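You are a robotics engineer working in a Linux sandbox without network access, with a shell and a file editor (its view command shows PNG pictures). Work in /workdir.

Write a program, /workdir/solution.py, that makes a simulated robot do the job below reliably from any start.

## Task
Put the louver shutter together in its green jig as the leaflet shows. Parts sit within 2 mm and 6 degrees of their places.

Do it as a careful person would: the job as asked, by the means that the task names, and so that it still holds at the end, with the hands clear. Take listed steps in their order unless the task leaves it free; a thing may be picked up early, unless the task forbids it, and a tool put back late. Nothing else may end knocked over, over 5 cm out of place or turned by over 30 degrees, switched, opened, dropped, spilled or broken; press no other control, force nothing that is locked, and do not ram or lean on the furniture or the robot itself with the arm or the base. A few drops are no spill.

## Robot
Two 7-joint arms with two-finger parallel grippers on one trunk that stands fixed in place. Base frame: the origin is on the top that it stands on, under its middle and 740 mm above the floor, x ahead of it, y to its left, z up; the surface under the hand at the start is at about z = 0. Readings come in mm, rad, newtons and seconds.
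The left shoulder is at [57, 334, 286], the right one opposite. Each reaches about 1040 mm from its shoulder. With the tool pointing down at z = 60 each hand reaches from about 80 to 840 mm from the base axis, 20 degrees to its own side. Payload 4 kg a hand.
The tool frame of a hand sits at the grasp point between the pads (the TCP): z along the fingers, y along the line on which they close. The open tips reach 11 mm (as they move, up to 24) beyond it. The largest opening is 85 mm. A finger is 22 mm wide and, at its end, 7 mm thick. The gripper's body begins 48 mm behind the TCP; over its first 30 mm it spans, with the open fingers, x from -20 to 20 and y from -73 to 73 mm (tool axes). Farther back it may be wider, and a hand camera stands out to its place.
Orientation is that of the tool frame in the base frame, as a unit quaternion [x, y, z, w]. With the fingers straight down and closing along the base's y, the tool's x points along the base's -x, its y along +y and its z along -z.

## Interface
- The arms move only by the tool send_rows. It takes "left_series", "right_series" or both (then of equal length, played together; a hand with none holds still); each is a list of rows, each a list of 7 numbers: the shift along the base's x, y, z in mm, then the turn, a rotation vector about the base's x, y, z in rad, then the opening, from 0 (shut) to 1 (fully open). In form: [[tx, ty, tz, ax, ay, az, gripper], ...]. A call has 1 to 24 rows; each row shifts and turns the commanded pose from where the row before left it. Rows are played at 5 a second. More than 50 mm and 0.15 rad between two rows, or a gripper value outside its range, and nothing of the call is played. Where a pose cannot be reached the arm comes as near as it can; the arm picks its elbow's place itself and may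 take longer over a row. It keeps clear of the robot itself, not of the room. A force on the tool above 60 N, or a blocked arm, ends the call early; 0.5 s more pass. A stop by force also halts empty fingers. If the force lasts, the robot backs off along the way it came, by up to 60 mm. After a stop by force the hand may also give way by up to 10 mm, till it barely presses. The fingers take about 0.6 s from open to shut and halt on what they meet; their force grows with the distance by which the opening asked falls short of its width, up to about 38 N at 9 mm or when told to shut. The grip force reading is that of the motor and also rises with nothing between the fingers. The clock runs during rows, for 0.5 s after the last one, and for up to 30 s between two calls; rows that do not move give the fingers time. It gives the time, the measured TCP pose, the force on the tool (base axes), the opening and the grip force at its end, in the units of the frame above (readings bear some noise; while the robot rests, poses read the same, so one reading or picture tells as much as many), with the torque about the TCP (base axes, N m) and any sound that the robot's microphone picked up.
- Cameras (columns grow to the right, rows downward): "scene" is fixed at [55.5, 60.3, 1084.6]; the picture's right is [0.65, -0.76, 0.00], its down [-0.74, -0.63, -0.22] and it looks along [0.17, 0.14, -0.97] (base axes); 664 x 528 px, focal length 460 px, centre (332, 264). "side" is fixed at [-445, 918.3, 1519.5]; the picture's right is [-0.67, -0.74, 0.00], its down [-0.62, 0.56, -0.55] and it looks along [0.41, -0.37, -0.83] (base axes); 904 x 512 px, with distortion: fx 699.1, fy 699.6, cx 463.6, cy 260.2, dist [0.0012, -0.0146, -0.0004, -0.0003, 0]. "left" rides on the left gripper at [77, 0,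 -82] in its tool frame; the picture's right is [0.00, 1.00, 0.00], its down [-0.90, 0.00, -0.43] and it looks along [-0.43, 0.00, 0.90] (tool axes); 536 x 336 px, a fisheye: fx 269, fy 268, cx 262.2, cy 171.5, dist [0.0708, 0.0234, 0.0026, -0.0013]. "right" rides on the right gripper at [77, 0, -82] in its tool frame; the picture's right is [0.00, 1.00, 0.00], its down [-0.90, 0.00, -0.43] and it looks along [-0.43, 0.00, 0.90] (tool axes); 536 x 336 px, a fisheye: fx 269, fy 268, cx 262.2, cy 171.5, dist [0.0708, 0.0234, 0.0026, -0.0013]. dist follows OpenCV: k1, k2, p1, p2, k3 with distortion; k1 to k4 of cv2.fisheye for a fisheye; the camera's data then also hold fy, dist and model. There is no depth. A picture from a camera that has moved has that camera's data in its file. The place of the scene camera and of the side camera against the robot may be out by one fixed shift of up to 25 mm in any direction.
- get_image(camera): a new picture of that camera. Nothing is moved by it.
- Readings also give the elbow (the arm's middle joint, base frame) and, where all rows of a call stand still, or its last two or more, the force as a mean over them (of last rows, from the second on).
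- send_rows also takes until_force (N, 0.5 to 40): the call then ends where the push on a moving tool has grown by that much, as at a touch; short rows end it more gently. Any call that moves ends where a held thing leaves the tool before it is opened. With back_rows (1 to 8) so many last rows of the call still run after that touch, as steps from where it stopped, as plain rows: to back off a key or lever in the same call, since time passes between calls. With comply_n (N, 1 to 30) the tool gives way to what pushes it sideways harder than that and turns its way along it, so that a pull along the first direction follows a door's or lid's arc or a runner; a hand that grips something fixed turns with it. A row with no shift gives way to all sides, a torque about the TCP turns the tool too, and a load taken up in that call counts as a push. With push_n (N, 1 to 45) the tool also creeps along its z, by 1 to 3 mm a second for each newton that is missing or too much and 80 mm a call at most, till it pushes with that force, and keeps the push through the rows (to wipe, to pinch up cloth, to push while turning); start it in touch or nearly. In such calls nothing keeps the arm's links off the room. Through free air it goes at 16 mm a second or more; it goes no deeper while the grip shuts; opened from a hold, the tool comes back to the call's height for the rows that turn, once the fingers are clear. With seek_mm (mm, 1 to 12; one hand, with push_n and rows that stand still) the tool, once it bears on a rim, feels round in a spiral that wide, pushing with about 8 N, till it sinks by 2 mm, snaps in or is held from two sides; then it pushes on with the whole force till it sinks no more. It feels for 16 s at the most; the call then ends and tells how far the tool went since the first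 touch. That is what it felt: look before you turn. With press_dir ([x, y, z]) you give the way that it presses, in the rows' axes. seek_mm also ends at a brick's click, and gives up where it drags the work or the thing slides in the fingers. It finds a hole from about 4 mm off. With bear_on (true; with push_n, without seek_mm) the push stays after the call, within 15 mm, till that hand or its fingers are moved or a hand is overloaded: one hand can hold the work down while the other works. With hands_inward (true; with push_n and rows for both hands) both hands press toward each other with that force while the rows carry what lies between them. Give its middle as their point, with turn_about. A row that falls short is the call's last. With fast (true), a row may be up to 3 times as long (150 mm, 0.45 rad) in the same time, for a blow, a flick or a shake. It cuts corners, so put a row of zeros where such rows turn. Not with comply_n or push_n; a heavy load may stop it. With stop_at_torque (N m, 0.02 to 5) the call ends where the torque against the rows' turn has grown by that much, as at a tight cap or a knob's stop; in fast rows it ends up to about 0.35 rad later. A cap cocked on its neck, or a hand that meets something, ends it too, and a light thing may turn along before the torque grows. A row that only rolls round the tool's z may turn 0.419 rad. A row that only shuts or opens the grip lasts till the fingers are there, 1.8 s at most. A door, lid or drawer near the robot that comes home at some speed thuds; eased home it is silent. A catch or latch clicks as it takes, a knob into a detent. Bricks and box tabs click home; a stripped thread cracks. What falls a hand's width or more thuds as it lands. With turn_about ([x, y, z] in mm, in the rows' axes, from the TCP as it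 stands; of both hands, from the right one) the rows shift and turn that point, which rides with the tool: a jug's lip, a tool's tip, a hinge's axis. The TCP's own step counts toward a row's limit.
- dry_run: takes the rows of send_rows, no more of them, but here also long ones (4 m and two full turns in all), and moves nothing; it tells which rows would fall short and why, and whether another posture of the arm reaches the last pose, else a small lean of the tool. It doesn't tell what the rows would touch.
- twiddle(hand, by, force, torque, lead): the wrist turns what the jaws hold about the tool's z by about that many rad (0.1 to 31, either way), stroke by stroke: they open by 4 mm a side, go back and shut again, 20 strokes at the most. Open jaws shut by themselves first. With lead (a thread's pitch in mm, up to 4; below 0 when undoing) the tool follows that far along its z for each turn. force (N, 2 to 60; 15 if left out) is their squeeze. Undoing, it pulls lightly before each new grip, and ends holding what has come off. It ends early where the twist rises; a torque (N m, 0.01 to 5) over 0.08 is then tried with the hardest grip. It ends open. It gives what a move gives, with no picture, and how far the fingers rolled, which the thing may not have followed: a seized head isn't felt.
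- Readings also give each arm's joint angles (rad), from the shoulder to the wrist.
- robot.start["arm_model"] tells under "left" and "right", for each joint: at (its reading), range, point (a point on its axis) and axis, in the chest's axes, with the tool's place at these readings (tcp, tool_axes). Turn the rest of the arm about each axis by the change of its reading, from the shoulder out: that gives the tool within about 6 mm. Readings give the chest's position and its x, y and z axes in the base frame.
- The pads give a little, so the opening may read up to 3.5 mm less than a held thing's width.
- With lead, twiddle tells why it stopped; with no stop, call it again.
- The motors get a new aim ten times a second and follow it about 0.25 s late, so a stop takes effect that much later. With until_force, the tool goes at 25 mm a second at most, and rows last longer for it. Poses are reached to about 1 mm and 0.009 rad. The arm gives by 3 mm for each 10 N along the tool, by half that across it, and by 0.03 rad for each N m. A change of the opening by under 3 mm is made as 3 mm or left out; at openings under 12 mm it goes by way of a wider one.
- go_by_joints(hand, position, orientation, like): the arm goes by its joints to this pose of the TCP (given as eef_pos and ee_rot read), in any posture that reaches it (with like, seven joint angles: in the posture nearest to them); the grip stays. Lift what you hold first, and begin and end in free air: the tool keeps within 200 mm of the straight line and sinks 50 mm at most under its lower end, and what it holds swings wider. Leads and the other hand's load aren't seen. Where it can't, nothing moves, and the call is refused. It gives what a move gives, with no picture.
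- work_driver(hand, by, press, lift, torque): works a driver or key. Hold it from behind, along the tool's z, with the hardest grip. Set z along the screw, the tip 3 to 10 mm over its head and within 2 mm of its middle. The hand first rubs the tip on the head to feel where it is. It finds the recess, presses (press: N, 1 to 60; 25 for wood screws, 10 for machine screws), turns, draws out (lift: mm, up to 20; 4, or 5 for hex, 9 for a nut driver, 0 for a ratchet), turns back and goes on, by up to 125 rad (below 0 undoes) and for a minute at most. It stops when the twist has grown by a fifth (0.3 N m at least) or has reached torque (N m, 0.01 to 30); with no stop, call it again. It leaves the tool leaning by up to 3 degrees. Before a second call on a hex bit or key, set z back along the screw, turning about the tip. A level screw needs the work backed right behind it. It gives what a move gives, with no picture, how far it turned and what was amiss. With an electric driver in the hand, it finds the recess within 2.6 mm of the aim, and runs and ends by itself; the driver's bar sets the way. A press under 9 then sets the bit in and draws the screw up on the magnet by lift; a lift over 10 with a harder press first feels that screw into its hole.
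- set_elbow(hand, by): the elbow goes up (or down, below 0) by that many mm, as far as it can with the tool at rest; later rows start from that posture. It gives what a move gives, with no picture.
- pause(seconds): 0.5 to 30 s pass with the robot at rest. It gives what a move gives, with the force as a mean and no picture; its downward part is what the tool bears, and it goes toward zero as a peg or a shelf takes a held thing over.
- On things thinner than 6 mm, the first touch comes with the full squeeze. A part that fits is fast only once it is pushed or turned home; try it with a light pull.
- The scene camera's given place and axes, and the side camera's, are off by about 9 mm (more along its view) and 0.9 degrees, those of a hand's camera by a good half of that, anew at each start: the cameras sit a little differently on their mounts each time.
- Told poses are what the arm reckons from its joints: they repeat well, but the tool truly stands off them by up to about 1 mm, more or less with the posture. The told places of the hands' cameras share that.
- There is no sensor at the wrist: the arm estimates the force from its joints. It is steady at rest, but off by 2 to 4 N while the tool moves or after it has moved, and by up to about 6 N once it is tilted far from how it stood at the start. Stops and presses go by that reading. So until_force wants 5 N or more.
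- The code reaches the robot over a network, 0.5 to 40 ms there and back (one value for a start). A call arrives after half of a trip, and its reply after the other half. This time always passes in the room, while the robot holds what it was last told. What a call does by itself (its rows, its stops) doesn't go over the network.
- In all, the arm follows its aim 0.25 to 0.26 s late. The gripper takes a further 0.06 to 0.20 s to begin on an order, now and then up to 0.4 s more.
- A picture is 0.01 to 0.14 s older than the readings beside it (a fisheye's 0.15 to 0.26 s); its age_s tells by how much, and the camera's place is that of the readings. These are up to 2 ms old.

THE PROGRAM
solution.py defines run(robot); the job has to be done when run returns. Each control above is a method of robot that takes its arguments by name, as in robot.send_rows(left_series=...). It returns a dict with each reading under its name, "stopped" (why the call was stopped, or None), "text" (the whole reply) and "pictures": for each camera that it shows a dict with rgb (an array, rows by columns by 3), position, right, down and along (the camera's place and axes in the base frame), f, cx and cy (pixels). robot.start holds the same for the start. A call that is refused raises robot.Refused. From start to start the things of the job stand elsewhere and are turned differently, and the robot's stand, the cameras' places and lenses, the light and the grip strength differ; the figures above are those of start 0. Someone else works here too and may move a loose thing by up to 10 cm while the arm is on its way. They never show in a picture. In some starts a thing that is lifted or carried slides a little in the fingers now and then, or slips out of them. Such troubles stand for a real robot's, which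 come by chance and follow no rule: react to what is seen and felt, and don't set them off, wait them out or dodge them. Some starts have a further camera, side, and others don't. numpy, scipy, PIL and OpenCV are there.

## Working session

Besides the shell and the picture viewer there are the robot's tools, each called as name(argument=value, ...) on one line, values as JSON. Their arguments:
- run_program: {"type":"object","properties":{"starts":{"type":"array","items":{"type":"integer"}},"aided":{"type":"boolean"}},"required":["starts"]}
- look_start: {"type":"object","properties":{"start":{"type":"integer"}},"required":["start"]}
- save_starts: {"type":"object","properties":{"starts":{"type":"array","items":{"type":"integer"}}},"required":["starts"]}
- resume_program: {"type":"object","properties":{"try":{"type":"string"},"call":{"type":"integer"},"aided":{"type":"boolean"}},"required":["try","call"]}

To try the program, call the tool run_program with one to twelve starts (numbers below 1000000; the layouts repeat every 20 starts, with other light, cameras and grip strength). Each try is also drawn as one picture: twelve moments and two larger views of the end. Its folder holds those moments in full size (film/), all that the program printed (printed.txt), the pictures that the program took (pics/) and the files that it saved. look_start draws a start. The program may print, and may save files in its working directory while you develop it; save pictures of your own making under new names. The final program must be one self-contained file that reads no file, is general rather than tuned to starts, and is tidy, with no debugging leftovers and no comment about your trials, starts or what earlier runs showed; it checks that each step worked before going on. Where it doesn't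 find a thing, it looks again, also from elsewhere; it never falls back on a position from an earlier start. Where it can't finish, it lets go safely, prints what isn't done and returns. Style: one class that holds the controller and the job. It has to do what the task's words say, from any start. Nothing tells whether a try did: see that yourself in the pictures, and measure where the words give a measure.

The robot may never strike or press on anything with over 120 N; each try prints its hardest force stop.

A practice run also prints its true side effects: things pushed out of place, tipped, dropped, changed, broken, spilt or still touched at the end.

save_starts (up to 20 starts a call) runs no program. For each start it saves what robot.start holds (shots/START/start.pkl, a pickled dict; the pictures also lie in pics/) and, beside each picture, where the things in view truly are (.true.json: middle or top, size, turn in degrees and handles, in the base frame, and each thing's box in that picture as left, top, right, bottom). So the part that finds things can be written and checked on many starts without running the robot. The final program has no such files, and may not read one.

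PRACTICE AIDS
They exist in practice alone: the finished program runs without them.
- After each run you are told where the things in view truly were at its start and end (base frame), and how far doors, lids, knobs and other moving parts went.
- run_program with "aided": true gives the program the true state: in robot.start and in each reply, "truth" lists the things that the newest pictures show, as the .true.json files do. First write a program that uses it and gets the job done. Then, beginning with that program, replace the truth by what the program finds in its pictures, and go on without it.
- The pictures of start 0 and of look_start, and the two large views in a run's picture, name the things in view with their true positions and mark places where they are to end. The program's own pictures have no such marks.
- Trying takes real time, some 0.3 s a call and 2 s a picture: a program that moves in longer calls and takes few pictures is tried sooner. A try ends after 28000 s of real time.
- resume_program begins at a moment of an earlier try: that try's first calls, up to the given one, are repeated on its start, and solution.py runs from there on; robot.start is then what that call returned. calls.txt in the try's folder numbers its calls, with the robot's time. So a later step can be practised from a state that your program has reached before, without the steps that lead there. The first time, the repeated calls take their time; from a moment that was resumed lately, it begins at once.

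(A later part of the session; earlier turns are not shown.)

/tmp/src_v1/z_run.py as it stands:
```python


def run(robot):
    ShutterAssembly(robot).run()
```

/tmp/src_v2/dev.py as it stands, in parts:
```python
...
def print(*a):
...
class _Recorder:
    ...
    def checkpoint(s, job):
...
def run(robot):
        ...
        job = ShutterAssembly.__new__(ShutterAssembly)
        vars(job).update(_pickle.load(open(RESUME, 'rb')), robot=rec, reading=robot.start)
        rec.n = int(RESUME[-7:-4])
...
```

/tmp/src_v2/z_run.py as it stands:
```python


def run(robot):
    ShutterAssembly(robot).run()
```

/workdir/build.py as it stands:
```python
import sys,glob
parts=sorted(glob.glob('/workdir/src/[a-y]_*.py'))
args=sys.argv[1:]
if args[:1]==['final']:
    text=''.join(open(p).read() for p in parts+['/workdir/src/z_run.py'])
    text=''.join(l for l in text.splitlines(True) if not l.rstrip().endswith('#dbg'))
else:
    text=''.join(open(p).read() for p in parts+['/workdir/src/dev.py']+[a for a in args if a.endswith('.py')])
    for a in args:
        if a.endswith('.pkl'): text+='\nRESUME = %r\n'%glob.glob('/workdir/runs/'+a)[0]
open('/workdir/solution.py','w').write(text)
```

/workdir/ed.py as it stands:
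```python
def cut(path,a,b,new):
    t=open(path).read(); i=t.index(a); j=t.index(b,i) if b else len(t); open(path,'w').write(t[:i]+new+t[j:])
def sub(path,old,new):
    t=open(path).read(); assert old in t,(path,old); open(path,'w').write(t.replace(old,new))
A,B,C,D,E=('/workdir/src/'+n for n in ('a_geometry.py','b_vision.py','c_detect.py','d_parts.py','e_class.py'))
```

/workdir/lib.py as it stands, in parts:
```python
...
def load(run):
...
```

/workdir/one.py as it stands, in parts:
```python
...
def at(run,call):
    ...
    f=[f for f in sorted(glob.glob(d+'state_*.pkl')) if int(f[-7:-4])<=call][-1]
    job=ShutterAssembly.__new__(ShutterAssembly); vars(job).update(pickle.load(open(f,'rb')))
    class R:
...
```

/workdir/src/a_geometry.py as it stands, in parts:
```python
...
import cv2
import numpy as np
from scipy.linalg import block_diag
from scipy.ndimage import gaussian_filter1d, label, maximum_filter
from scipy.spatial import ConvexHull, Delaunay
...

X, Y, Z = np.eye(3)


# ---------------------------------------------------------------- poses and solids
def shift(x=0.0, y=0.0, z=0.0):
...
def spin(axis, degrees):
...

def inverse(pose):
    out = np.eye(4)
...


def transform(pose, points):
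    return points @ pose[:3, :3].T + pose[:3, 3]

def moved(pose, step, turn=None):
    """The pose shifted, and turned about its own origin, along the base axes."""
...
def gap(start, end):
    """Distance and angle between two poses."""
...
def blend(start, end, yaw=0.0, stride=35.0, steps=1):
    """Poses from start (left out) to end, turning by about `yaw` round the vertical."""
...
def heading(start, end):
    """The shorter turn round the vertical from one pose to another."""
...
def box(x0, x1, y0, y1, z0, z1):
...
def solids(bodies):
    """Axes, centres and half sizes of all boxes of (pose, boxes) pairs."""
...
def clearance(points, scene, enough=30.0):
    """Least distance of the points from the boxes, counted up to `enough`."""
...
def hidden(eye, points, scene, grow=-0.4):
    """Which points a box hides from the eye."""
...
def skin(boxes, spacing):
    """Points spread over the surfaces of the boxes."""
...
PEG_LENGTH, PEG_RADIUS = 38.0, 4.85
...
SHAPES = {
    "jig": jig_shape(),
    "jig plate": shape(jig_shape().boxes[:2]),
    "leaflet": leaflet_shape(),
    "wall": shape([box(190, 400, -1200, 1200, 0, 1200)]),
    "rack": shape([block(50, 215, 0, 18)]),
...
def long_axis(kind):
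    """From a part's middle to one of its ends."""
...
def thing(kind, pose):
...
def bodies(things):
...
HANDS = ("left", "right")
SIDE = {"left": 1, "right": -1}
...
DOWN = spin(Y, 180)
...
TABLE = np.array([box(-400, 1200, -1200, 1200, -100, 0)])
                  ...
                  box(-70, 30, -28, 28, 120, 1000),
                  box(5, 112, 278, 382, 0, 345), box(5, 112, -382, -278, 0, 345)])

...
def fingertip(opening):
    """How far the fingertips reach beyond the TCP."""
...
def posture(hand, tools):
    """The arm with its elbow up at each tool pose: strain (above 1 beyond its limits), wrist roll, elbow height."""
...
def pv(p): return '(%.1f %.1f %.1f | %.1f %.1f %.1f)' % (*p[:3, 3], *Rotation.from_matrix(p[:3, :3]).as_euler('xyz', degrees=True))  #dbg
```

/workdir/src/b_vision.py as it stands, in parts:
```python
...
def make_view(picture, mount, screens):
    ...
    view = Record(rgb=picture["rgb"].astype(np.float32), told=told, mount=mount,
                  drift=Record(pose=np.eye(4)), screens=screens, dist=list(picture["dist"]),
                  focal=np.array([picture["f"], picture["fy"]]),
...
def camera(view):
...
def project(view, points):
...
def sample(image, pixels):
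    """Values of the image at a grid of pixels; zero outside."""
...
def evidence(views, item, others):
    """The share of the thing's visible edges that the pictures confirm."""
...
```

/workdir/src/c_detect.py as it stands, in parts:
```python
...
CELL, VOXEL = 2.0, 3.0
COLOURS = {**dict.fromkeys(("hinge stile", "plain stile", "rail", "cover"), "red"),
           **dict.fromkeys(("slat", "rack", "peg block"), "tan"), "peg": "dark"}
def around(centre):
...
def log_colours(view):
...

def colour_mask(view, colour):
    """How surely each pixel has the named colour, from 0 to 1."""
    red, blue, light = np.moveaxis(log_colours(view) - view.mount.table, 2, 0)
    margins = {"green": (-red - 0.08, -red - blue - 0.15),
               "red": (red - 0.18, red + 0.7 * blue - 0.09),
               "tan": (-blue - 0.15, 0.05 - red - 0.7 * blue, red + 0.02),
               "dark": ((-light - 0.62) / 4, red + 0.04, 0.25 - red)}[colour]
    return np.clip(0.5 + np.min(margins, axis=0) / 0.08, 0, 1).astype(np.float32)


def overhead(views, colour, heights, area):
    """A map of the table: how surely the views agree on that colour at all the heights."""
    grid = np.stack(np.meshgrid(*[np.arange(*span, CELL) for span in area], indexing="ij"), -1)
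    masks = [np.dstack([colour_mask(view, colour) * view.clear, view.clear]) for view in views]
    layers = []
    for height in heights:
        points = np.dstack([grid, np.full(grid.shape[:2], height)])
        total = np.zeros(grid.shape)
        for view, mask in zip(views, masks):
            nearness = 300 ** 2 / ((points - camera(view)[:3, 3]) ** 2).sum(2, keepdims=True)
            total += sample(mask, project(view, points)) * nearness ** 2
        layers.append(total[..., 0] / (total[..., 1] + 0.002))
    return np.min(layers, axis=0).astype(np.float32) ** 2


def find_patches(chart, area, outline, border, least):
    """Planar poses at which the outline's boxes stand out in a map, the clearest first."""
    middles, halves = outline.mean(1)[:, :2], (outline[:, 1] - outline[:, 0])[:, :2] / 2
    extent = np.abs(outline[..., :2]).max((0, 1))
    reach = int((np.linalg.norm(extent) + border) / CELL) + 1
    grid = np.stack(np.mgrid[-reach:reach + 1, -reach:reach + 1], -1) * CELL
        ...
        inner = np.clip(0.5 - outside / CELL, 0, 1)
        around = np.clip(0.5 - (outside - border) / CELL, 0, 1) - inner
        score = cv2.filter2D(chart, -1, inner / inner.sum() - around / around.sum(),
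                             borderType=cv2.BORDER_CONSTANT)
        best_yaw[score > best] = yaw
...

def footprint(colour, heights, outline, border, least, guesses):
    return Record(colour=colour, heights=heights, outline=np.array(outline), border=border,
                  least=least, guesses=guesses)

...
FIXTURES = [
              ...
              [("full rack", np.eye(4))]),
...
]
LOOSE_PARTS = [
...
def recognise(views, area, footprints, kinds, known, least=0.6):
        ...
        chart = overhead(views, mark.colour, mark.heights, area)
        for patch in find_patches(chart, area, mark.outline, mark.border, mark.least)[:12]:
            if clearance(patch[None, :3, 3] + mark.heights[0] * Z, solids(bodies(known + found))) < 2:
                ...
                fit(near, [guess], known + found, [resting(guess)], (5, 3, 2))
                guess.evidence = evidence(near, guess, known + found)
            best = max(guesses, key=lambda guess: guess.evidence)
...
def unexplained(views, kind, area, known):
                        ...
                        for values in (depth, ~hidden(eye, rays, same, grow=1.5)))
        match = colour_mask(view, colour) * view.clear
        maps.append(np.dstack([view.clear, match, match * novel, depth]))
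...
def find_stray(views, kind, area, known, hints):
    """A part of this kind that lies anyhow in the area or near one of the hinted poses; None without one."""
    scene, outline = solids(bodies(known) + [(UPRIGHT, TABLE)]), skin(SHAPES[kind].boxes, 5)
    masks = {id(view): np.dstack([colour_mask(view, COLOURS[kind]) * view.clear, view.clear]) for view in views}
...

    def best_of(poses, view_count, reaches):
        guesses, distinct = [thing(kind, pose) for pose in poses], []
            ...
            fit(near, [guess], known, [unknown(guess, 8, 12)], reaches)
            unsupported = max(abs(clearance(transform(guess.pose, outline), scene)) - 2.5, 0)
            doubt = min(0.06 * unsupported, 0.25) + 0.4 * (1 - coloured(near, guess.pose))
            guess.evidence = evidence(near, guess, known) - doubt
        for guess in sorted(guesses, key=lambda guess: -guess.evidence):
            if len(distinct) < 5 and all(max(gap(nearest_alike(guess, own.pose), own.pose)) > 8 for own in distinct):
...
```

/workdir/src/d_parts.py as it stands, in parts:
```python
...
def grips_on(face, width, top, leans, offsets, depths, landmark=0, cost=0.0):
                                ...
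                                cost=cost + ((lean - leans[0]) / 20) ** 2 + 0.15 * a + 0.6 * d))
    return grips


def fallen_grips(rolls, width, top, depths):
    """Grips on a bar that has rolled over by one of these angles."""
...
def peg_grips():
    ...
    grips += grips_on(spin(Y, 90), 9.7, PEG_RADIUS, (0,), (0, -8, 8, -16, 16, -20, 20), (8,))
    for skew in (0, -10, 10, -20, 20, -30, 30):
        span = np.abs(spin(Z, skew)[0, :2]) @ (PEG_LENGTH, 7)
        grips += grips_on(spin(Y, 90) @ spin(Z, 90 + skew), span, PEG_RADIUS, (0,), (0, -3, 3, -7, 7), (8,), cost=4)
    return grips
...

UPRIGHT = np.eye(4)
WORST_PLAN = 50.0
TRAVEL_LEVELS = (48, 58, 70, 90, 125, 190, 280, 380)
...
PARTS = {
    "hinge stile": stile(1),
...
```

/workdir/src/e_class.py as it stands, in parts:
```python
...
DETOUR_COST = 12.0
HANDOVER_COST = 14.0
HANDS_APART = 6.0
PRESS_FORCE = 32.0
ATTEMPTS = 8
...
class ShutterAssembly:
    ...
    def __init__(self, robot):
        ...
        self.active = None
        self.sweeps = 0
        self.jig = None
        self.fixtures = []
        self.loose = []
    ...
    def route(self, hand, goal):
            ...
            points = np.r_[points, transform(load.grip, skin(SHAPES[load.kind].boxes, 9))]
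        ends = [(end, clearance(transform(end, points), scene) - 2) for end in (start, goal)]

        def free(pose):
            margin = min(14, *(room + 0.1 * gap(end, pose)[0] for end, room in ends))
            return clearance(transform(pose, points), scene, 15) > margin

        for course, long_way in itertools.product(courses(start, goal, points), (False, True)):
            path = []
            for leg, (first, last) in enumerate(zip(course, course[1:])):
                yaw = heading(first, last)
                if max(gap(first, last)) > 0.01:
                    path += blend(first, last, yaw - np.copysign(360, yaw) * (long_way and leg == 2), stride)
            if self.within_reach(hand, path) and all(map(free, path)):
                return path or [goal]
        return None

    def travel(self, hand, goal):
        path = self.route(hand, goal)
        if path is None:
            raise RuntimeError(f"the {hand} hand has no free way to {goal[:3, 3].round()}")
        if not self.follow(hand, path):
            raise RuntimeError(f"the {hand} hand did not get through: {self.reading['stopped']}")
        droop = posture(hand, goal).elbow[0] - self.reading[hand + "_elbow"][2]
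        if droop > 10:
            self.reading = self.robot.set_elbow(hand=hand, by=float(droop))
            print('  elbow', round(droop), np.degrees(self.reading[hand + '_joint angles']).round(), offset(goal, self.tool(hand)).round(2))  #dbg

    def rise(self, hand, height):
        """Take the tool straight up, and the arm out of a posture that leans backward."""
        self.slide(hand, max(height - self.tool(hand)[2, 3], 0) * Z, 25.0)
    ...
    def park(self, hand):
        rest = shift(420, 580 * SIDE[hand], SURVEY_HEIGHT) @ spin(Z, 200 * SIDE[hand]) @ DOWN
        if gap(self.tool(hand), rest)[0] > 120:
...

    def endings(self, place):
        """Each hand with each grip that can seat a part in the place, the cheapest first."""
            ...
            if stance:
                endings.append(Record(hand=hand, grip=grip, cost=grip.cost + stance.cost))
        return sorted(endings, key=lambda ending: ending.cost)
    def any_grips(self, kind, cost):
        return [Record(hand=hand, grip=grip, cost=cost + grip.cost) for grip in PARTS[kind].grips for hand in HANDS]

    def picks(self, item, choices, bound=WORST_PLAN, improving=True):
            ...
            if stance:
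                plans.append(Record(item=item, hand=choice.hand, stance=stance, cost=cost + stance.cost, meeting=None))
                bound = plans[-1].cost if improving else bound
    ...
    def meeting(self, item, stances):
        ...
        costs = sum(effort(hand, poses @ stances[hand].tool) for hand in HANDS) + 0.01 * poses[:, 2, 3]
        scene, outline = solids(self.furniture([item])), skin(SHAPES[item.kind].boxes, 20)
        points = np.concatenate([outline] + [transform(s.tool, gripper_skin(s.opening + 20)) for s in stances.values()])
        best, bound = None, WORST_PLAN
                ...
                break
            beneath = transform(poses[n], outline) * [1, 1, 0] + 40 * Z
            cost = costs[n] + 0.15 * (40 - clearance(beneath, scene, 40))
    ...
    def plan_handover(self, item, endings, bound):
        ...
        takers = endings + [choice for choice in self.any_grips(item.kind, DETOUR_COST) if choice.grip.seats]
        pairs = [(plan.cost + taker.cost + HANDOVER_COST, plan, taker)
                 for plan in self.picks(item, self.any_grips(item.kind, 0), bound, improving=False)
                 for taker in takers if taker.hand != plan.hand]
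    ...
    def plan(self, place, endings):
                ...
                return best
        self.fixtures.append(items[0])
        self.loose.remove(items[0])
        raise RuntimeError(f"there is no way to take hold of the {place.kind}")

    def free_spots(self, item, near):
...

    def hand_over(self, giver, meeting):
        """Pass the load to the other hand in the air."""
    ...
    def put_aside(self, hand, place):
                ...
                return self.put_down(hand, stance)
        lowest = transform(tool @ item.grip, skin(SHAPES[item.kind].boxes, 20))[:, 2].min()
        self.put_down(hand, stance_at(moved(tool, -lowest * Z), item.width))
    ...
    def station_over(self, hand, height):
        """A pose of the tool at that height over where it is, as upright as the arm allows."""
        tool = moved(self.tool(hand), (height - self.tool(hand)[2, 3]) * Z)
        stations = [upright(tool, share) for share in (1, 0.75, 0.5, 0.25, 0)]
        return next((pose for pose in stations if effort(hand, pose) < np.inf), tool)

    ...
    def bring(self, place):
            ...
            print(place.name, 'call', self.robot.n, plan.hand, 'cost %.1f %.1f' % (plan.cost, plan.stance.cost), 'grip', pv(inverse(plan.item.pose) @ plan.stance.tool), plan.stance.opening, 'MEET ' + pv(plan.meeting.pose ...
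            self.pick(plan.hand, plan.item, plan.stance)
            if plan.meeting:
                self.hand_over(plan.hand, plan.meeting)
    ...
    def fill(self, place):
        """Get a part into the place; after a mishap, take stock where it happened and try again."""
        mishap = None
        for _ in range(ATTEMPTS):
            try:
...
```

View /tmp/a.png

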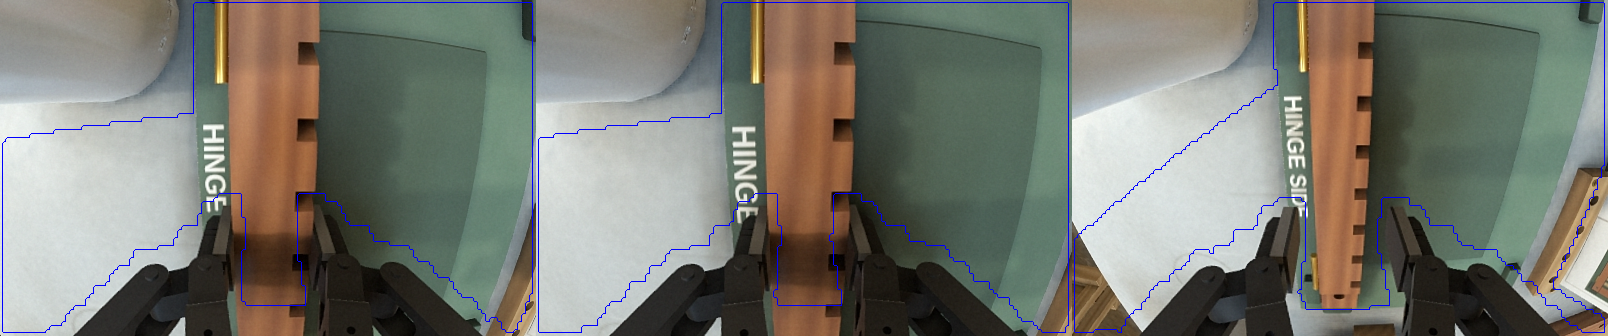

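```bash
cd /workdir; cat > /tmp/e.py <<'EOF'
import sys; sys.path.insert(0,'/workdir')
from ed import *
cut(A,'def inverse(pose):','def transform(','')
sub(A,'import numpy as np\n','import numpy as np\nfrom numpy.linalg import inv as inverse\n')
sub(A,'box(5, 112, 278, 382, 0, 345), box(5, 112, -382, -278, 0, 345)','box(5, 112, 278, 382, 0, 500), box(5, 112, -382, -278, 0, 500)')
sub(A,'''X, Y, Z = np.eye(3)
''','''X, Y, Z = np.eye(3)
UPRIGHT = np.eye(4)
''')
sub(D,'UPRIGHT = np.eye(4)\n','MAKESHIFT_COST = 4.0\n')
# colour masks are kept with the view
sub(B,'drift=Record(pose=np.eye(4)), screens=screens,','drift=Record(pose=np.eye(4)), masks={}, screens=screens,')
cut(C,'def colour_mask(','def overhead(','''def colour_mask(view, colour):
    """How surely each pixel that shows the room has the named colour, from 0 to 1."""
    if colour not in view.masks:
        red, blue, light = np.moveaxis(log_colours(view) - view.mount.table, 2, 0)
        margins = {"green": (-red - 0.08, -red - blue - 0.15),
                   "red": (red - 0.18, red + 0.7 * blue - 0.09),
                   "tan": (-blue - 0.15, 0.05 - red - 0.7 * blue, red + 0.02),
                   "dark": ((-light - 0.62) / 4, red + 0.04, 0.25 - red)}[colour]
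        view.masks[colour] = np.clip(0.5 + np.min(margins, axis=0) / 0.08, 0, 1).astype(np.float32)
    return view.masks[colour] * view.clear


@functools.lru_cache(maxsize=None)
def outline(kind):
    return skin(SHAPES[kind].boxes, 6)


def credence(views, item, known):
    """The evidence for a part, less if it floats, sticks in another thing or lacks its colour."""
    scene = solids(bodies(known) + [(UPRIGHT, TABLE)])
    unsupported = max(abs(clearance(transform(item.pose, outline(item.kind)), scene)) - 2.5, 0)
    spine = transform(item.pose, np.outer(np.linspace(-0.8, 0.8, 9), long_axis(item.kind)))
    coloured, seen = sum(
        ~hidden(camera(view)[:3, 3], spine, scene)
        @ sample(np.dstack([colour_mask(view, COLOURS[item.kind]), view.clear]), project(view, spine)[None])[0]
        for view in views)
    return evidence(views, item, known) - min(0.06 * unsupported, 0.25) - 0.4 * max(1 - coloured / (0.7 * seen + 1), 0)


''')
sub(C,'colour_mask(view, colour) * view.clear, view.clear]) for view in views]','colour_mask(view, colour), view.clear]) for view in views]')
sub(C,'match = colour_mask(view, colour) * view.clear','match = colour_mask(view, colour)')
cut(C,'    scene, outline = solids(bodies(known) + [(UPRIGHT, TABLE)]), skin(','    def best_of(','')
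cut(C,'            unsupported = max(abs(clearance(transform(guess.pose, outline)','        for guess in sorted(guesses','            guess.evidence = credence(near, guess, known)\n')
sub(C,'guess.evidence = evidence(near, guess, known + found)','guess.evidence = (evidence if mark in FIXTURES else credence)(near, guess, known + found)')
sub(C,'def find_patches(chart, area, outline, border, least):\n    """Planar poses at which the outline\'s boxes stand','def find_patches(chart, area, boxes, border, least):\n    """Planar poses at which the boxes stand')
sub(C,'outline.mean(1)[:, :2], (outline[:, 1] - outline[:, 0])[:, :2] / 2','boxes.mean(1)[:, :2], (boxes[:, 1] - boxes[:, 0])[:, :2] / 2')
sub(C,'np.abs(outline[..., :2])','np.abs(boxes[..., :2])')
sub(C,'''        around = np.clip(0.5 - (outside - border) / CELL, 0, 1) - inner
        score = cv2.filter2D(chart, -1, inner / inner.sum() - around / around.sum(),
                             borderType=cv2.BORDER_CONSTANT)''','''        rim = np.clip(0.5 - (outside - border) / CELL, 0, 1) - inner
        score = cv2.filter2D(chart, -1, inner / inner.sum() - rim / rim.sum(), borderType=cv2.BORDER_CONSTANT)''')
sub(C,'''def footprint(colour, heights, outline, border, least, guesses):
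    return Record(colour=colour, heights=heights, outline=np.array(outline), border=border,
                  least=least, guesses=guesses)''','''def footprint(colour, heights, boxes, border, least, guesses):
    """How a thing shows in a map, and the kinds and poses that such a patch may stand for."""
    return Record(colour=colour, heights=heights, boxes=np.array(boxes), border=border, least=least, guesses=guesses)''')
sub(C,'mark.outline','mark.boxes')
sub(C,'(evidence if mark in FIXTURES else credence)','(credence if guess.kind in PARTS else evidence)')
sub(D,'''        grips += grips_on(spin(Y, 90) @ spin(Z, 90 + skew), span, PEG_RADIUS, (0,), (0, -3, 3, -7, 7), (8,), cost=4)''',
'''        offsets = np.array([0, -0.4, 0.4, -1, 1]) * min(7.5, 13 - 0.35 * abs(skew))
        grips += grips_on(spin(Y, 90) @ spin(Z, 90 + skew), span, PEG_RADIUS, (0,), offsets, (8,),
                          cost=MAKESHIFT_COST + 0.03 * abs(skew))''')
cut(E,'        ends = [(end, clearance(transform(end, points), scene) - 2)','    def travel(','''        ends = [(end, clearance(transform(end, points), scene) - 2) for end in (start, goal)]

        def free(pose, wanted):
            margin = min(wanted, *(room + wanted / 140 * np.hypot(*(pose - end)[:2, 3]) for end, room in ends))
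            return clearance(transform(pose, points), scene, 15) > margin

        for wanted, course, long_way in itertools.product((14, 4), courses(start, goal, points), (False, True)):
            path = []
            for leg, (first, last) in enumerate(zip(course, course[1:])):
                yaw = heading(first, last)
                if max(gap(first, last)) > 0.01:
                    path += blend(first, last, yaw - np.copysign(360, yaw) * (long_way and leg == 2), stride)
            if self.within_reach(hand, path) and all(free(pose, wanted) for pose in path):
                return path or [goal]
        return None

''')
cut(E,'    def travel(','        droop = ','''    def travel(self, hand, goal):
        """Take the tool to the goal; where the arm cannot go on, it comes back the same way."""
        start, path = self.tool(hand), self.route(hand, goal)
        if path is None:
            raise RuntimeError(f"the {hand} hand has no free way to {goal[:3, 3].round()}")
        if not self.follow(hand, path):
            reason = self.reading["stopped"]
            if not reason:
                reached = np.argmin([sum(gap(self.tool(hand), pose)) for pose in path])
                back = [*path[:reached][::-1], start]
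                self.follow(hand, blend(self.tool(hand), back[0]) + back[1:])
            raise RuntimeError(f"the {hand} hand did not get through: {reason or 'out of reach'}")
''')
sub(E,'rest = shift(420, 580 * SIDE[hand], SURVEY_HEIGHT) @ spin(Z, 200 * SIDE[hand]) @ DOWN','rest = shift(200, 720 * SIDE[hand], SURVEY_HEIGHT) @ spin(Z, 240 * SIDE[hand]) @ DOWN')
sub(E,'''as upright as the arm allows."""
        tool = moved(self.tool(hand), (height - self.tool(hand)[2, 3]) * Z)
        stations = [upright(tool, share) for share in (1, 0.75, 0.5, 0.25, 0)]
        return next((pose for pose in stations if effort(hand, pose) < np.inf), tool)''','''as upright as arm and room allow."""
        tool, scene = moved(self.tool(hand), (height - self.tool(hand)[2, 3]) * Z), self.obstacles(hand)
        for pose in (upright(tool, share) for share in (1, 0.75, 0.5, 0.25)):
            if effort(hand, pose) < np.inf and clearance(transform(pose, gripper_skin(self.opening[hand])), scene) > 6:
                return pose
        return tool''')
# variety in retries
sub(E,'        self.sweeps = 0\n','        self.sweeps = 0\n        self.tried = []\n')
sub(E,'''    def endings(self, place):''','''    def choice(self, hand, grip, cost):
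        """A hand with a grip; what has been tried for the present place costs more."""
        wear = sum(RETRY_COST * (1 + (earlier.grip is grip)) for earlier in self.tried if earlier.hand == hand)
        return Record(hand=hand, grip=grip, cost=cost + grip.cost + wear)

    def endings(self, place):''')
sub(E,'endings.append(Record(hand=hand, grip=grip, cost=grip.cost + stance.cost))','endings.append(self.choice(hand, grip, stance.cost))')
sub(E,'''        return [Record(hand=hand, grip=grip, cost=cost + grip.cost) for grip in PARTS[kind].grips for hand in HANDS]''',
'''        return sorted((self.choice(hand, grip, cost) for grip in PARTS[kind].grips for hand in HANDS),
                      key=lambda choice: choice.cost)''')
sub(E,'plans.append(Record(item=item, hand=choice.hand, stance=stance, cost=cost + stance.cost, meeting=None))',
 'plans.append(Record(item=item, hand=choice.hand, grip=choice.grip, stance=stance,\n                                    cost=cost + stance.cost, meeting=None))')
sub(E,'HANDOVER_COST = 14.0\n','HANDOVER_COST = 14.0\nRETRY_COST = 1.5\n')
sub(E,'''        pairs = [(plan.cost + taker.cost + HANDOVER_COST, plan, taker)
                 for plan in self.picks(item, self.any_grips(item.kind, 0), bound, improving=False)''','''        givers = [choice for choice in self.any_grips(item.kind, 0) if choice.grip.cost < MAKESHIFT_COST]
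        pairs = [(plan.cost + taker.cost + HANDOVER_COST, plan, taker)
                 for plan in self.picks(item, givers, bound, improving=False)''')
sub(E,'''            self.pick(plan.hand, plan.item, plan.stance)
            if plan.meeting:''','''            self.tried.append(plan)
            self.pick(plan.hand, plan.item, plan.stance)
            if plan.meeting:''')
sub(E,'''        mishap = None
''','''        mishap, self.tried = None, []
''')
sub(E,'''        self.fixtures.append(items[0])
        self.loose.remove(items[0])
        raise RuntimeError(f"there is no way to take hold of the {place.kind}")
''','''        self.push_free(items[0])
        raise RuntimeError(f"there was no way to take hold of the {place.kind}")

    def pushes(self, item):
        """Hands, poses of the shut fingers and straight strokes that take a cornered part into the open."""
        points, fingers = transform(item.pose, outline(item.kind)), gripper_skin(0.0)
        room, own = solids(self.furniture([item])), solids(bodies([item]))
        foot = np.r_[item.pose[:2, 3], points[:, 2].min() + 2.5 + fingertip(0)]
        for length, angle in itertools.product((30, 55, 80), range(0, 360, 15)):
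            facing = spin(Z, heading(UPRIGHT, self.jig.pose) + angle)
            stroke = np.outer(np.linspace(0, length, 12), facing[:3, 0])[:, None]
            if (clearance((points + stroke + 2 * Z).reshape(-1, 3), room) < -1.5 or not self.picks(
                    thing(item.kind, moved(item.pose, stroke[-1, 0])), self.any_grips(item.kind, 0), MAKESHIFT_COST)):
                continue
            for hand, yaw in itertools.product(HANDS, (90, -90, 0, 180)):
                tools = (shift(*foot) @ facing @ shift(-back) @ spin(Z, yaw) @ DOWN for back in itertools.count(10, 3))
                tool = next(tool for tool in tools if clearance(transform(tool, fingers), own) > 3)
                swept = (transform(tool, fingers) + stroke).reshape(-1, 3)
                if effort(hand, [tool, moved(tool, 70 * Z)]).max() < np.inf and clearance(swept, room) > 1.5:
                    yield hand, tool, stroke[-1, 0]
''')
sub(E,'''    def hand_over(self''','''    def push_free(self, item):
        """Push a part that no grip can take into the open; if that cannot be done, it is left where it is."""
        hand, tool, stroke = next(self.pushes(item), (None, None, None))
        print('  push', hand, hand and (pv(tool), stroke))  #dbg
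        if hand:
            self.take_over(hand)
            self.opening[hand] = 0.0
            self.travel(hand, moved(tool, 60 * Z))
            self.trim(hand, moved(tool, 60 * Z))
            if self.slide(hand, -60 * Z, 5.0, until_force=10):
                self.slide(hand, stroke, 4.0, until_force=12)
            self.slide(hand, 60 * Z)
        else:
            self.fixtures.append(item)
        self.loose.remove(item)

    def hand_over(self''')
sub(E,'''scene, outline = solids(self.furniture([item])), skin(SHAPES[item.kind].boxes, 20)
        points = np.concatenate([outline] +''','''scene, shell = solids(self.furniture([item])), skin(SHAPES[item.kind].boxes, 20)
        points = np.concatenate([shell] +''')
sub(E,'transform(poses[n], outline)','transform(poses[n], shell)')
sub(E,'transform(tool @ item.grip, skin(SHAPES[item.kind].boxes, 20))','transform(tool @ item.grip, outline(item.kind))')
sub('/workdir/src/dev.py',"vars(job).update(_pickle.load(open(RESUME, 'rb')), robot=rec, reading=robot.start)","vars(job).update({'tried': [], **_pickle.load(open(RESUME, 'rb'))}, robot=rec, reading=robot.start)")
sub('/workdir/one.py',"vars(job).update(pickle.load(open(f,'rb')))","vars(job).update({'tried':[],**pickle.load(open(f,'rb'))})")
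EOF
python3 /tmp/e.py; cat > /tmp/q.py <<'EOF'
import sys; sys.path.insert(0,'/workdir')
from one import *
for h in HANDS: print(posture(h,shift(200, 720 * SIDE[h], 320) @ spin(Z, 240 * SIDE[h]) @ DOWN))
for c in (258,279):
    job,log,view=at('024_start12',c); job.reading=log[c-1][2]
    if c==279:
        it=job.fixtures.pop(); job.loose.append(it); print(pv(it.pose))
        t0=time.time(); h,t,s=next(job.pushes(it)); print(h,pv(t),s,time.time()-t0)
    else:
        place=[p for p in job.places if not p.item][0]; t0=time.time()
        p=job.plan(place,job.endings(place)); print(p.hand,p.cost,pv(inverse(p.item.pose)@p.stance.tool),pv(p.stance.tool),p.stance.opening,p.meeting,time.time()-t0)
job,log,view=at('024_start12',267); views=[view(i) for i in (272,275,279)]
print([(pv(i.pose),i.evidence) for i in recognise(views,around([474,184]),LOOSE_PARTS,{'peg'},job.things(),0.4)])
EOF
python3 /tmp/q.py; python3 sf.py 021_start2 234 peg
```

```text
namespace(strain=array([0.62]), roll=array([10.25]), elbow=array([693.11]))
namespace(strain=array([0.62]), roll=array([-10.25]), elbow=array([693.11]))
left 17.39252830466847 (-19.8 -0.9 -0.5 | -90.0 30.0 -90.0) (470.7 184.8 24.7 | -180.0 0.0 1.7) 46.408965343808674 None 1.20855712890625
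(473.4 186.4 4.9 | -141.9 90.0 0.0)
left (473.4 155.4 27.0 | 180.0 0.0 0.0) [-0.04 55.    0.  ] 0.3623313903808594
[('(473.4 186.4 4.9 | -141.9 90.0 0.0)', np.float64(0.8379400310108029))]
truth [([311.0, 111.0, 21.0], -10.0, 90), ([259.0, 151.0, 45.0], -37.0, 3)]
  stray peg [252, 17, 14, 12, 12, 11] [(0.87, '(310.8 110.9 21.8 | 164.0 87.9 -116.3)'), (0.67, '(258.6 150.2 58.2 | 0.6 -4.4 77.3)')]
1.7s
```

```bash
cd /workdir; cat > exp/next.py <<'EOF'


def experiment(job):
    for place in [p for p in job.places if not p.item][:globals().get('N', 1)]:
        job.robot.checkpoint(job); job.fill(place)
EOF
python3 build.py exp/next.py 024_start12/state_267.pkl
```

```text
(no output)
```

resume_program(try="024_start12", call=267, aided=true)

```text
start 12: the program ran to its end; ended at 585 s after 67 calls; force stops 0; side effects: none; picture: runs/025_start12/film.png
truly, at the start (base frame, mm): hinge stile middle [351.0, 442.0, 14.0], turned -177.0 degrees; plain stile middle [344.0, 512.0, 14.0], turned -178.0 degrees; shutter rail middle [431.0, -93.0, 14.0], turned -7.0 degrees; cover strip middle [379.0, 577.0, 5.0], turned 1.0 degrees; shutter rail middle [504.0, -110.0, 14.0], turned 0.0 degrees; cover strip middle [352.0, 672.0, 5.0], turned 165.0 degrees; corner peg middle [469.0, 185.0, 5.0], turned 31.0 degrees; corner peg middle [574.0, -62.0, 19.0], turned 64.0 degrees; corner peg middle [494.0, 299.0, 19.0], turned 81.0 degrees; corner peg middle [512.0, 27.0, 19.0], turned 116.0 degrees; louver slat middle [302.0, -26.0, 22.0], turned -90.0 degrees; louver slat middle [302.0, -54.0, 22.0], turned -90.0 degrees; louver slat middle [302.0, -82.0, 22.0], turned -90.0 degrees; louver slat middle [302.0, -110.0, 22.0], turned -90.0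 degrees; louver slat middle [302.0, -138.0, 22.0], turned -90.0 degrees; louver slat middle [302.0, -166.0, 22.0], turned -90.0 degrees
truly, at the end (base frame, mm): hinge stile middle [257.0, 221.0, 26.0], turned -90.0 degrees; plain stile middle [415.0, 220.0, 26.0], turned -90.0 degrees; shutter rail middle [337.0, 350.0, 26.0], turned 90.0 degrees; cover strip middle [379.0, 577.0, 5.0], turned 1.0 degrees; shutter rail middle [338.0, 91.0, 26.0], turned -90.0 degrees; cover strip middle [352.0, 672.0, 5.0], turned 165.0 degrees; corner peg middle [415.0, 90.0, 34.0], turned 140.0 degrees; corner peg middle [415.0, 351.0, 34.0], turned -171.0 degrees; corner peg middle [259.0, 351.0, 34.0], turned 123.0 degrees; corner peg middle [260.0, 91.0, 34.0], turned 105.0 degrees; louver slat middle [302.0, -26.0, 22.0], turned -90.0 degrees; louver slat middle [302.0, -54.0, 22.0], turned -90.0 degrees; louver slat middle [302.0, -82.0, 22.0], turned -90.0 degrees; louver slat middle [302.0, -110.0, 22.0], turned -90.0 degrees; louver slat middle [302.0, -138.0, 22.0], turned -90.0 degrees; louver slat middle [302.0, -166.0, 22.0], turned -90.0 degrees
peg 4: no peg is to be seen
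MISHAP at call 267 left (474.4 184.4 78.0 | 179.9 0.2 2.1) {'peg'}
peg 4: there was no way to take hold of the peg
MISHAP at call 283 left (472.9 209.5 87.7 | 179.9 -0.1 0.0) {'peg'}
calls 334 real 51 cpu 9 robot t 585.3
```

```bash
cd /workdir; cut -c1-220 $(ls -d runs/*/ | tail -1)log.txt; python3 build.py exp/next.py 024_start12/state_258.pkl
```

```text
peg 4: no peg is to be seen
MISHAP at call 267 left (474.4 184.4 78.0 | 179.9 0.2 2.1) {'peg'}
  found peg (473.2 186.5 4.9 | -141.8 90.0 0.0) 0.8 True
  push left ('(473.2 155.5 27.0 | 180.0 0.0 0.0)', array([-3.81346490e-02,  5.49999868e+01,  0.00000000e+00]))
peg 4: there was no way to take hold of the peg
MISHAP at call 283 left (472.9 209.5 87.7 | 179.9 -0.1 0.0) {'peg'}
  found peg (477.3 226.3 4.9 | -145.2 90.0 0.0) 0.84 True
peg 4 call 294 left cost 17.5 0.9 grip (-21.2 0.0 -8.0 | -0.0 90.0 0.0) 19.7 MEET (410.0 -280.0 85.0 | 0.0 52.5 -120.0)(10.3 -0.0 32.4 | 180.0 15.0 -0.0) cpu 2.8
  look 0.78 (476.3 226.5 4.9 | -179.6 90.0 -34.1) moved [-1.   0.2 -0. ] true-est [-0.1 -0.8 -0.3] tilt 90
  gripped 10.1 26.1 [0.3, -0.6, 1.3] (0.5 -0.4 0.1 | 0.2 -0.3 -0.1)
  in hand 0.75 (-0.7 0.2 0.4 | 0.3 1.5 -0.0) 10.1 true-est [ 0.2 -0.3 -0.8] tilt 127
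  elbow 25 [-47.  55.  14. 131. -68.  78.  10.] [ 0.07 -1.08 -0.03  0.   -0.    0.  ]
  look 0.67 (410.3 -279.7 84.3 | -0.2 53.9 -120.2) moved [-0.8 -0.1 -0.3] true-est [-0.3  0.3 -1. ] tilt 127
  gripped 10.1 25.7 [3.0, -6.0, -1.6] (0.3 0.1 -0.9 | 0.0 -0.1 -0.1)
  in hand 0.86 (-0.1 -0.4 0.0 | -0.1 0.8 0.0) 10.1 true-est [ 0.2  0.8 -1.4] tilt 180
  insert (-0.1 -0.2 39.6 | 0.2 0.1 -0.2) -> (0.0 -0.3 11.0 | 0.1 0.1 -0.2) [2.7, -2.9, 0.7]
  elbow 11 [ 43.  45. -12.  81.  11.  55.  47.] [ 0.23 -0.12 -0.54  0.   -0.    0.  ]
  press -0.6 [1.4, -5.7, 12.7] true-est [ 1.  -0.2 -0. ] tilt 178
calls 334 real 51 cpu 9 robot t 585.3
```

resume_program(try="024_start12", call=258, aided=true)

```text
start 12: the program ran to its end; ended at 577 s after 78 calls; force stops 0; side effects: none; picture: runs/026_start12/film.png
truly, at the start (base frame, mm): hinge stile middle [351.0, 442.0, 14.0], turned -177.0 degrees; plain stile middle [344.0, 512.0, 14.0], turned -178.0 degrees; shutter rail middle [431.0, -93.0, 14.0], turned -7.0 degrees; cover strip middle [379.0, 577.0, 5.0], turned 1.0 degrees; shutter rail middle [504.0, -110.0, 14.0], turned 0.0 degrees; cover strip middle [352.0, 672.0, 5.0], turned 165.0 degrees; corner peg middle [469.0, 185.0, 5.0], turned 31.0 degrees; corner peg middle [574.0, -62.0, 19.0], turned 64.0 degrees; corner peg middle [494.0, 299.0, 19.0], turned 81.0 degrees; corner peg middle [512.0, 27.0, 19.0], turned 116.0 degrees; louver slat middle [302.0, -26.0, 22.0], turned -90.0 degrees; louver slat middle [302.0, -54.0, 22.0], turned -90.0 degrees; louver slat middle [302.0, -82.0, 22.0], turned -90.0 degrees; louver slat middle [302.0, -110.0, 22.0], turned -90.0 degrees; louver slat middle [302.0, -138.0, 22.0], turned -90.0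 degrees; louver slat middle [302.0, -166.0, 22.0], turned -90.0 degrees
truly, at the end (base frame, mm): hinge stile middle [257.0, 221.0, 26.0], turned -90.0 degrees; plain stile middle [415.0, 220.0, 26.0], turned -90.0 degrees; shutter rail middle [337.0, 350.0, 26.0], turned 90.0 degrees; cover strip middle [379.0, 577.0, 5.0], turned 1.0 degrees; shutter rail middle [338.0, 91.0, 26.0], turned -90.0 degrees; cover strip middle [352.0, 672.0, 5.0], turned 165.0 degrees; corner peg middle [416.0, 91.0, 34.0], turned 46.0 degrees; corner peg middle [415.0, 351.0, 34.0], turned -171.0 degrees; corner peg middle [259.0, 351.0, 34.0], turned 123.0 degrees; corner peg middle [260.0, 91.0, 34.0], turned 105.0 degrees; louver slat middle [302.0, -26.0, 22.0], turned -90.0 degrees; louver slat middle [302.0, -54.0, 22.0], turned -90.0 degrees; louver slat middle [302.0, -82.0, 22.0], turned -90.0 degrees; louver slat middle [302.0, -110.0, 22.0], turned -90.0 degrees; louver slat middle [302.0, -138.0, 22.0], turned -90.0 degrees; louver slat middle [302.0, -166.0, 22.0], turned -90.0 degrees
peg 4: the fingers did not get the peg
MISHAP at call 270 left (469.4 183.5 76.6 | -179.7 -0.1 1.7) {'peg'}
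peg 4: there was no way to take hold of the peg
MISHAP at call 288 left (472.7 206.9 87.1 | 179.7 -0.2 -0.2) {'peg'}
calls 336 real 61 cpu 10 robot t 577.4
```

```bash
cd /workdir; cut -c1-220 $(ls -d runs/*/ | tail -1)log.txt
```

```text
peg 4 call 258 left cost 17.4 0.3 grip (-19.8 -0.9 -0.5 | -90.0 30.0 -90.0) 46.408965343808674  cpu 1.4
  look 0.69 (468.6 184.3 4.9 | 0.7 90.0 122.7) moved [-1.1 -0.5 -0. ] true-est [-0.1 -0.7  0.4] tilt 90
  gripped 23.5 26.0 [-2.3, 2.6, 2.4] (-2.3 -0.7 0.6 | 0.3 -0.1 1.6)
peg 4: the fingers did not get the peg
MISHAP at call 270 left (469.4 183.5 76.6 | -179.7 -0.1 1.7) {'peg'}
  found peg (473.4 182.9 4.9 | -141.6 90.0 0.0) 0.8 True
  push left ('(473.4 151.9 27.0 | 180.0 0.0 0.0)', array([-3.81346490e-02,  5.49999868e+01,  0.00000000e+00]))
peg 4: there was no way to take hold of the peg
MISHAP at call 288 left (472.7 206.9 87.1 | 179.7 -0.2 -0.2) {'peg'}
  found peg (486.3 230.8 4.9 | -95.5 90.0 0.0) 0.86 True
peg 4 call 299 left cost 17.9 0.9 grip (-21.2 0.0 16.0 | 0.0 90.0 0.0) 19.7 MEET (410.0 -280.0 85.0 | -180.0 60.0 -90.0)(0.0 -0.0 -26.4 | -0.0 0.0 0.0) cpu 1.6
  look 0.85 (485.9 231.3 4.9 | 177.0 90.0 -87.4) moved [-0.4  0.6 -0. ] true-est [-0.1 -0.1 -0.3] tilt 90
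  gripped 10.1 26.3 [0.3, -0.5, 1.6] (-0.3 0.7 0.9 | 0.1 -0.2 0.0)
  elbow 19 [ 45.  49.  -9.  81. -25.  28.  60.] [ 1.   -0.78  0.1  -0.   -0.   -0.  ]
  in hand 0.89 (-0.5 0.1 -0.2 | -0.1 -0.2 -0.0) 10.1 true-est [-1.  0. -1.] tilt 61
  elbow 20 [-28.  50.  15. 107. -51.  84. -12.] [ 0.42 -0.49 -0.35  0.    0.   -0.01]
  look 0.69 (410.6 -280.8 86.5 | -179.1 59.2 -89.9) moved [-0.4 -0.1  0.9] true-est [-0.3 -0.4 -0.4] tilt 60
  gripped 10.1 25.8 [4.6, -6.3, -0.2] (-1.2 0.0 -0.1 | 0.1 -0.4 -0.4)
  in hand 0.77 (-0.0 0.5 0.4 | -0.1 -0.1 -0.0) 10.1 true-est [ 1.6 -0.9 -1.4] tilt 1
  insert (-0.2 -0.4 37.0 | -0.1 0.1 -0.2) -> (-0.2 -0.2 10.6 | -0.2 0.2 -0.2) [1.7, -3.2, 0.5]
  press -0.6 [-0.4, -5.6, 15.6] true-est [ 0.8 -0.8  0. ] tilt 2
calls 336 real 61 cpu 10 robot t 577.4
```

```bash
cd /workdir; cat > /tmp/e.py <<'EOF'
import sys; sys.path.insert(0,'/workdir')
from ed import *
cut(D,'    for skew in (0, -10, 10, -20','    return grips\n\n\ndef part(','''    return grips + grips_on(spin(Y, 90) @ spin(Z, 90), PEG_LENGTH, PEG_RADIUS, (0,), (0, -4, 4, -7.5, 7.5), (8,),
                            cost=MAKESHIFT_COST)
''')
sub(D,'''cost=MAKESHIFT_COST)
    return grips
''','''cost=MAKESHIFT_COST)
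''')
EOF
python3 /tmp/e.py; sed -n 20,36p src/d_parts.py; python3 build.py
```

```text
def fallen_grips(rolls, width, top, depths):
    """Grips on a bar that has rolled over by one of these angles."""
    return [grip for roll in rolls
            for grip in grips_on(spin(X, roll), width, top, (0, -14, 14), (0, -25, 25, -45, 45, -55, 55), depths)]


def peg_grips():
    """Grips at a peg's end, and for a lying one also across it or from end to end."""
    grips = grips_on(UPRIGHT, 9.7, 19, (0, -15, 15, -30, 30), (0, -4, 4), (17, 13))
    grips += grips_on(spin(Y, 90), 9.7, PEG_RADIUS, (0,), (0, -8, 8, -16, 16, -20, 20), (8,))
    return grips + grips_on(spin(Y, 90) @ spin(Z, 90), PEG_LENGTH, PEG_RADIUS, (0,), (0, -4, 4, -7.5, 7.5), (8,),
                            cost=MAKESHIFT_COST)


def part(grips, alike, rests, entry, stages=(), shortfalls=(0,), hover=10):
```

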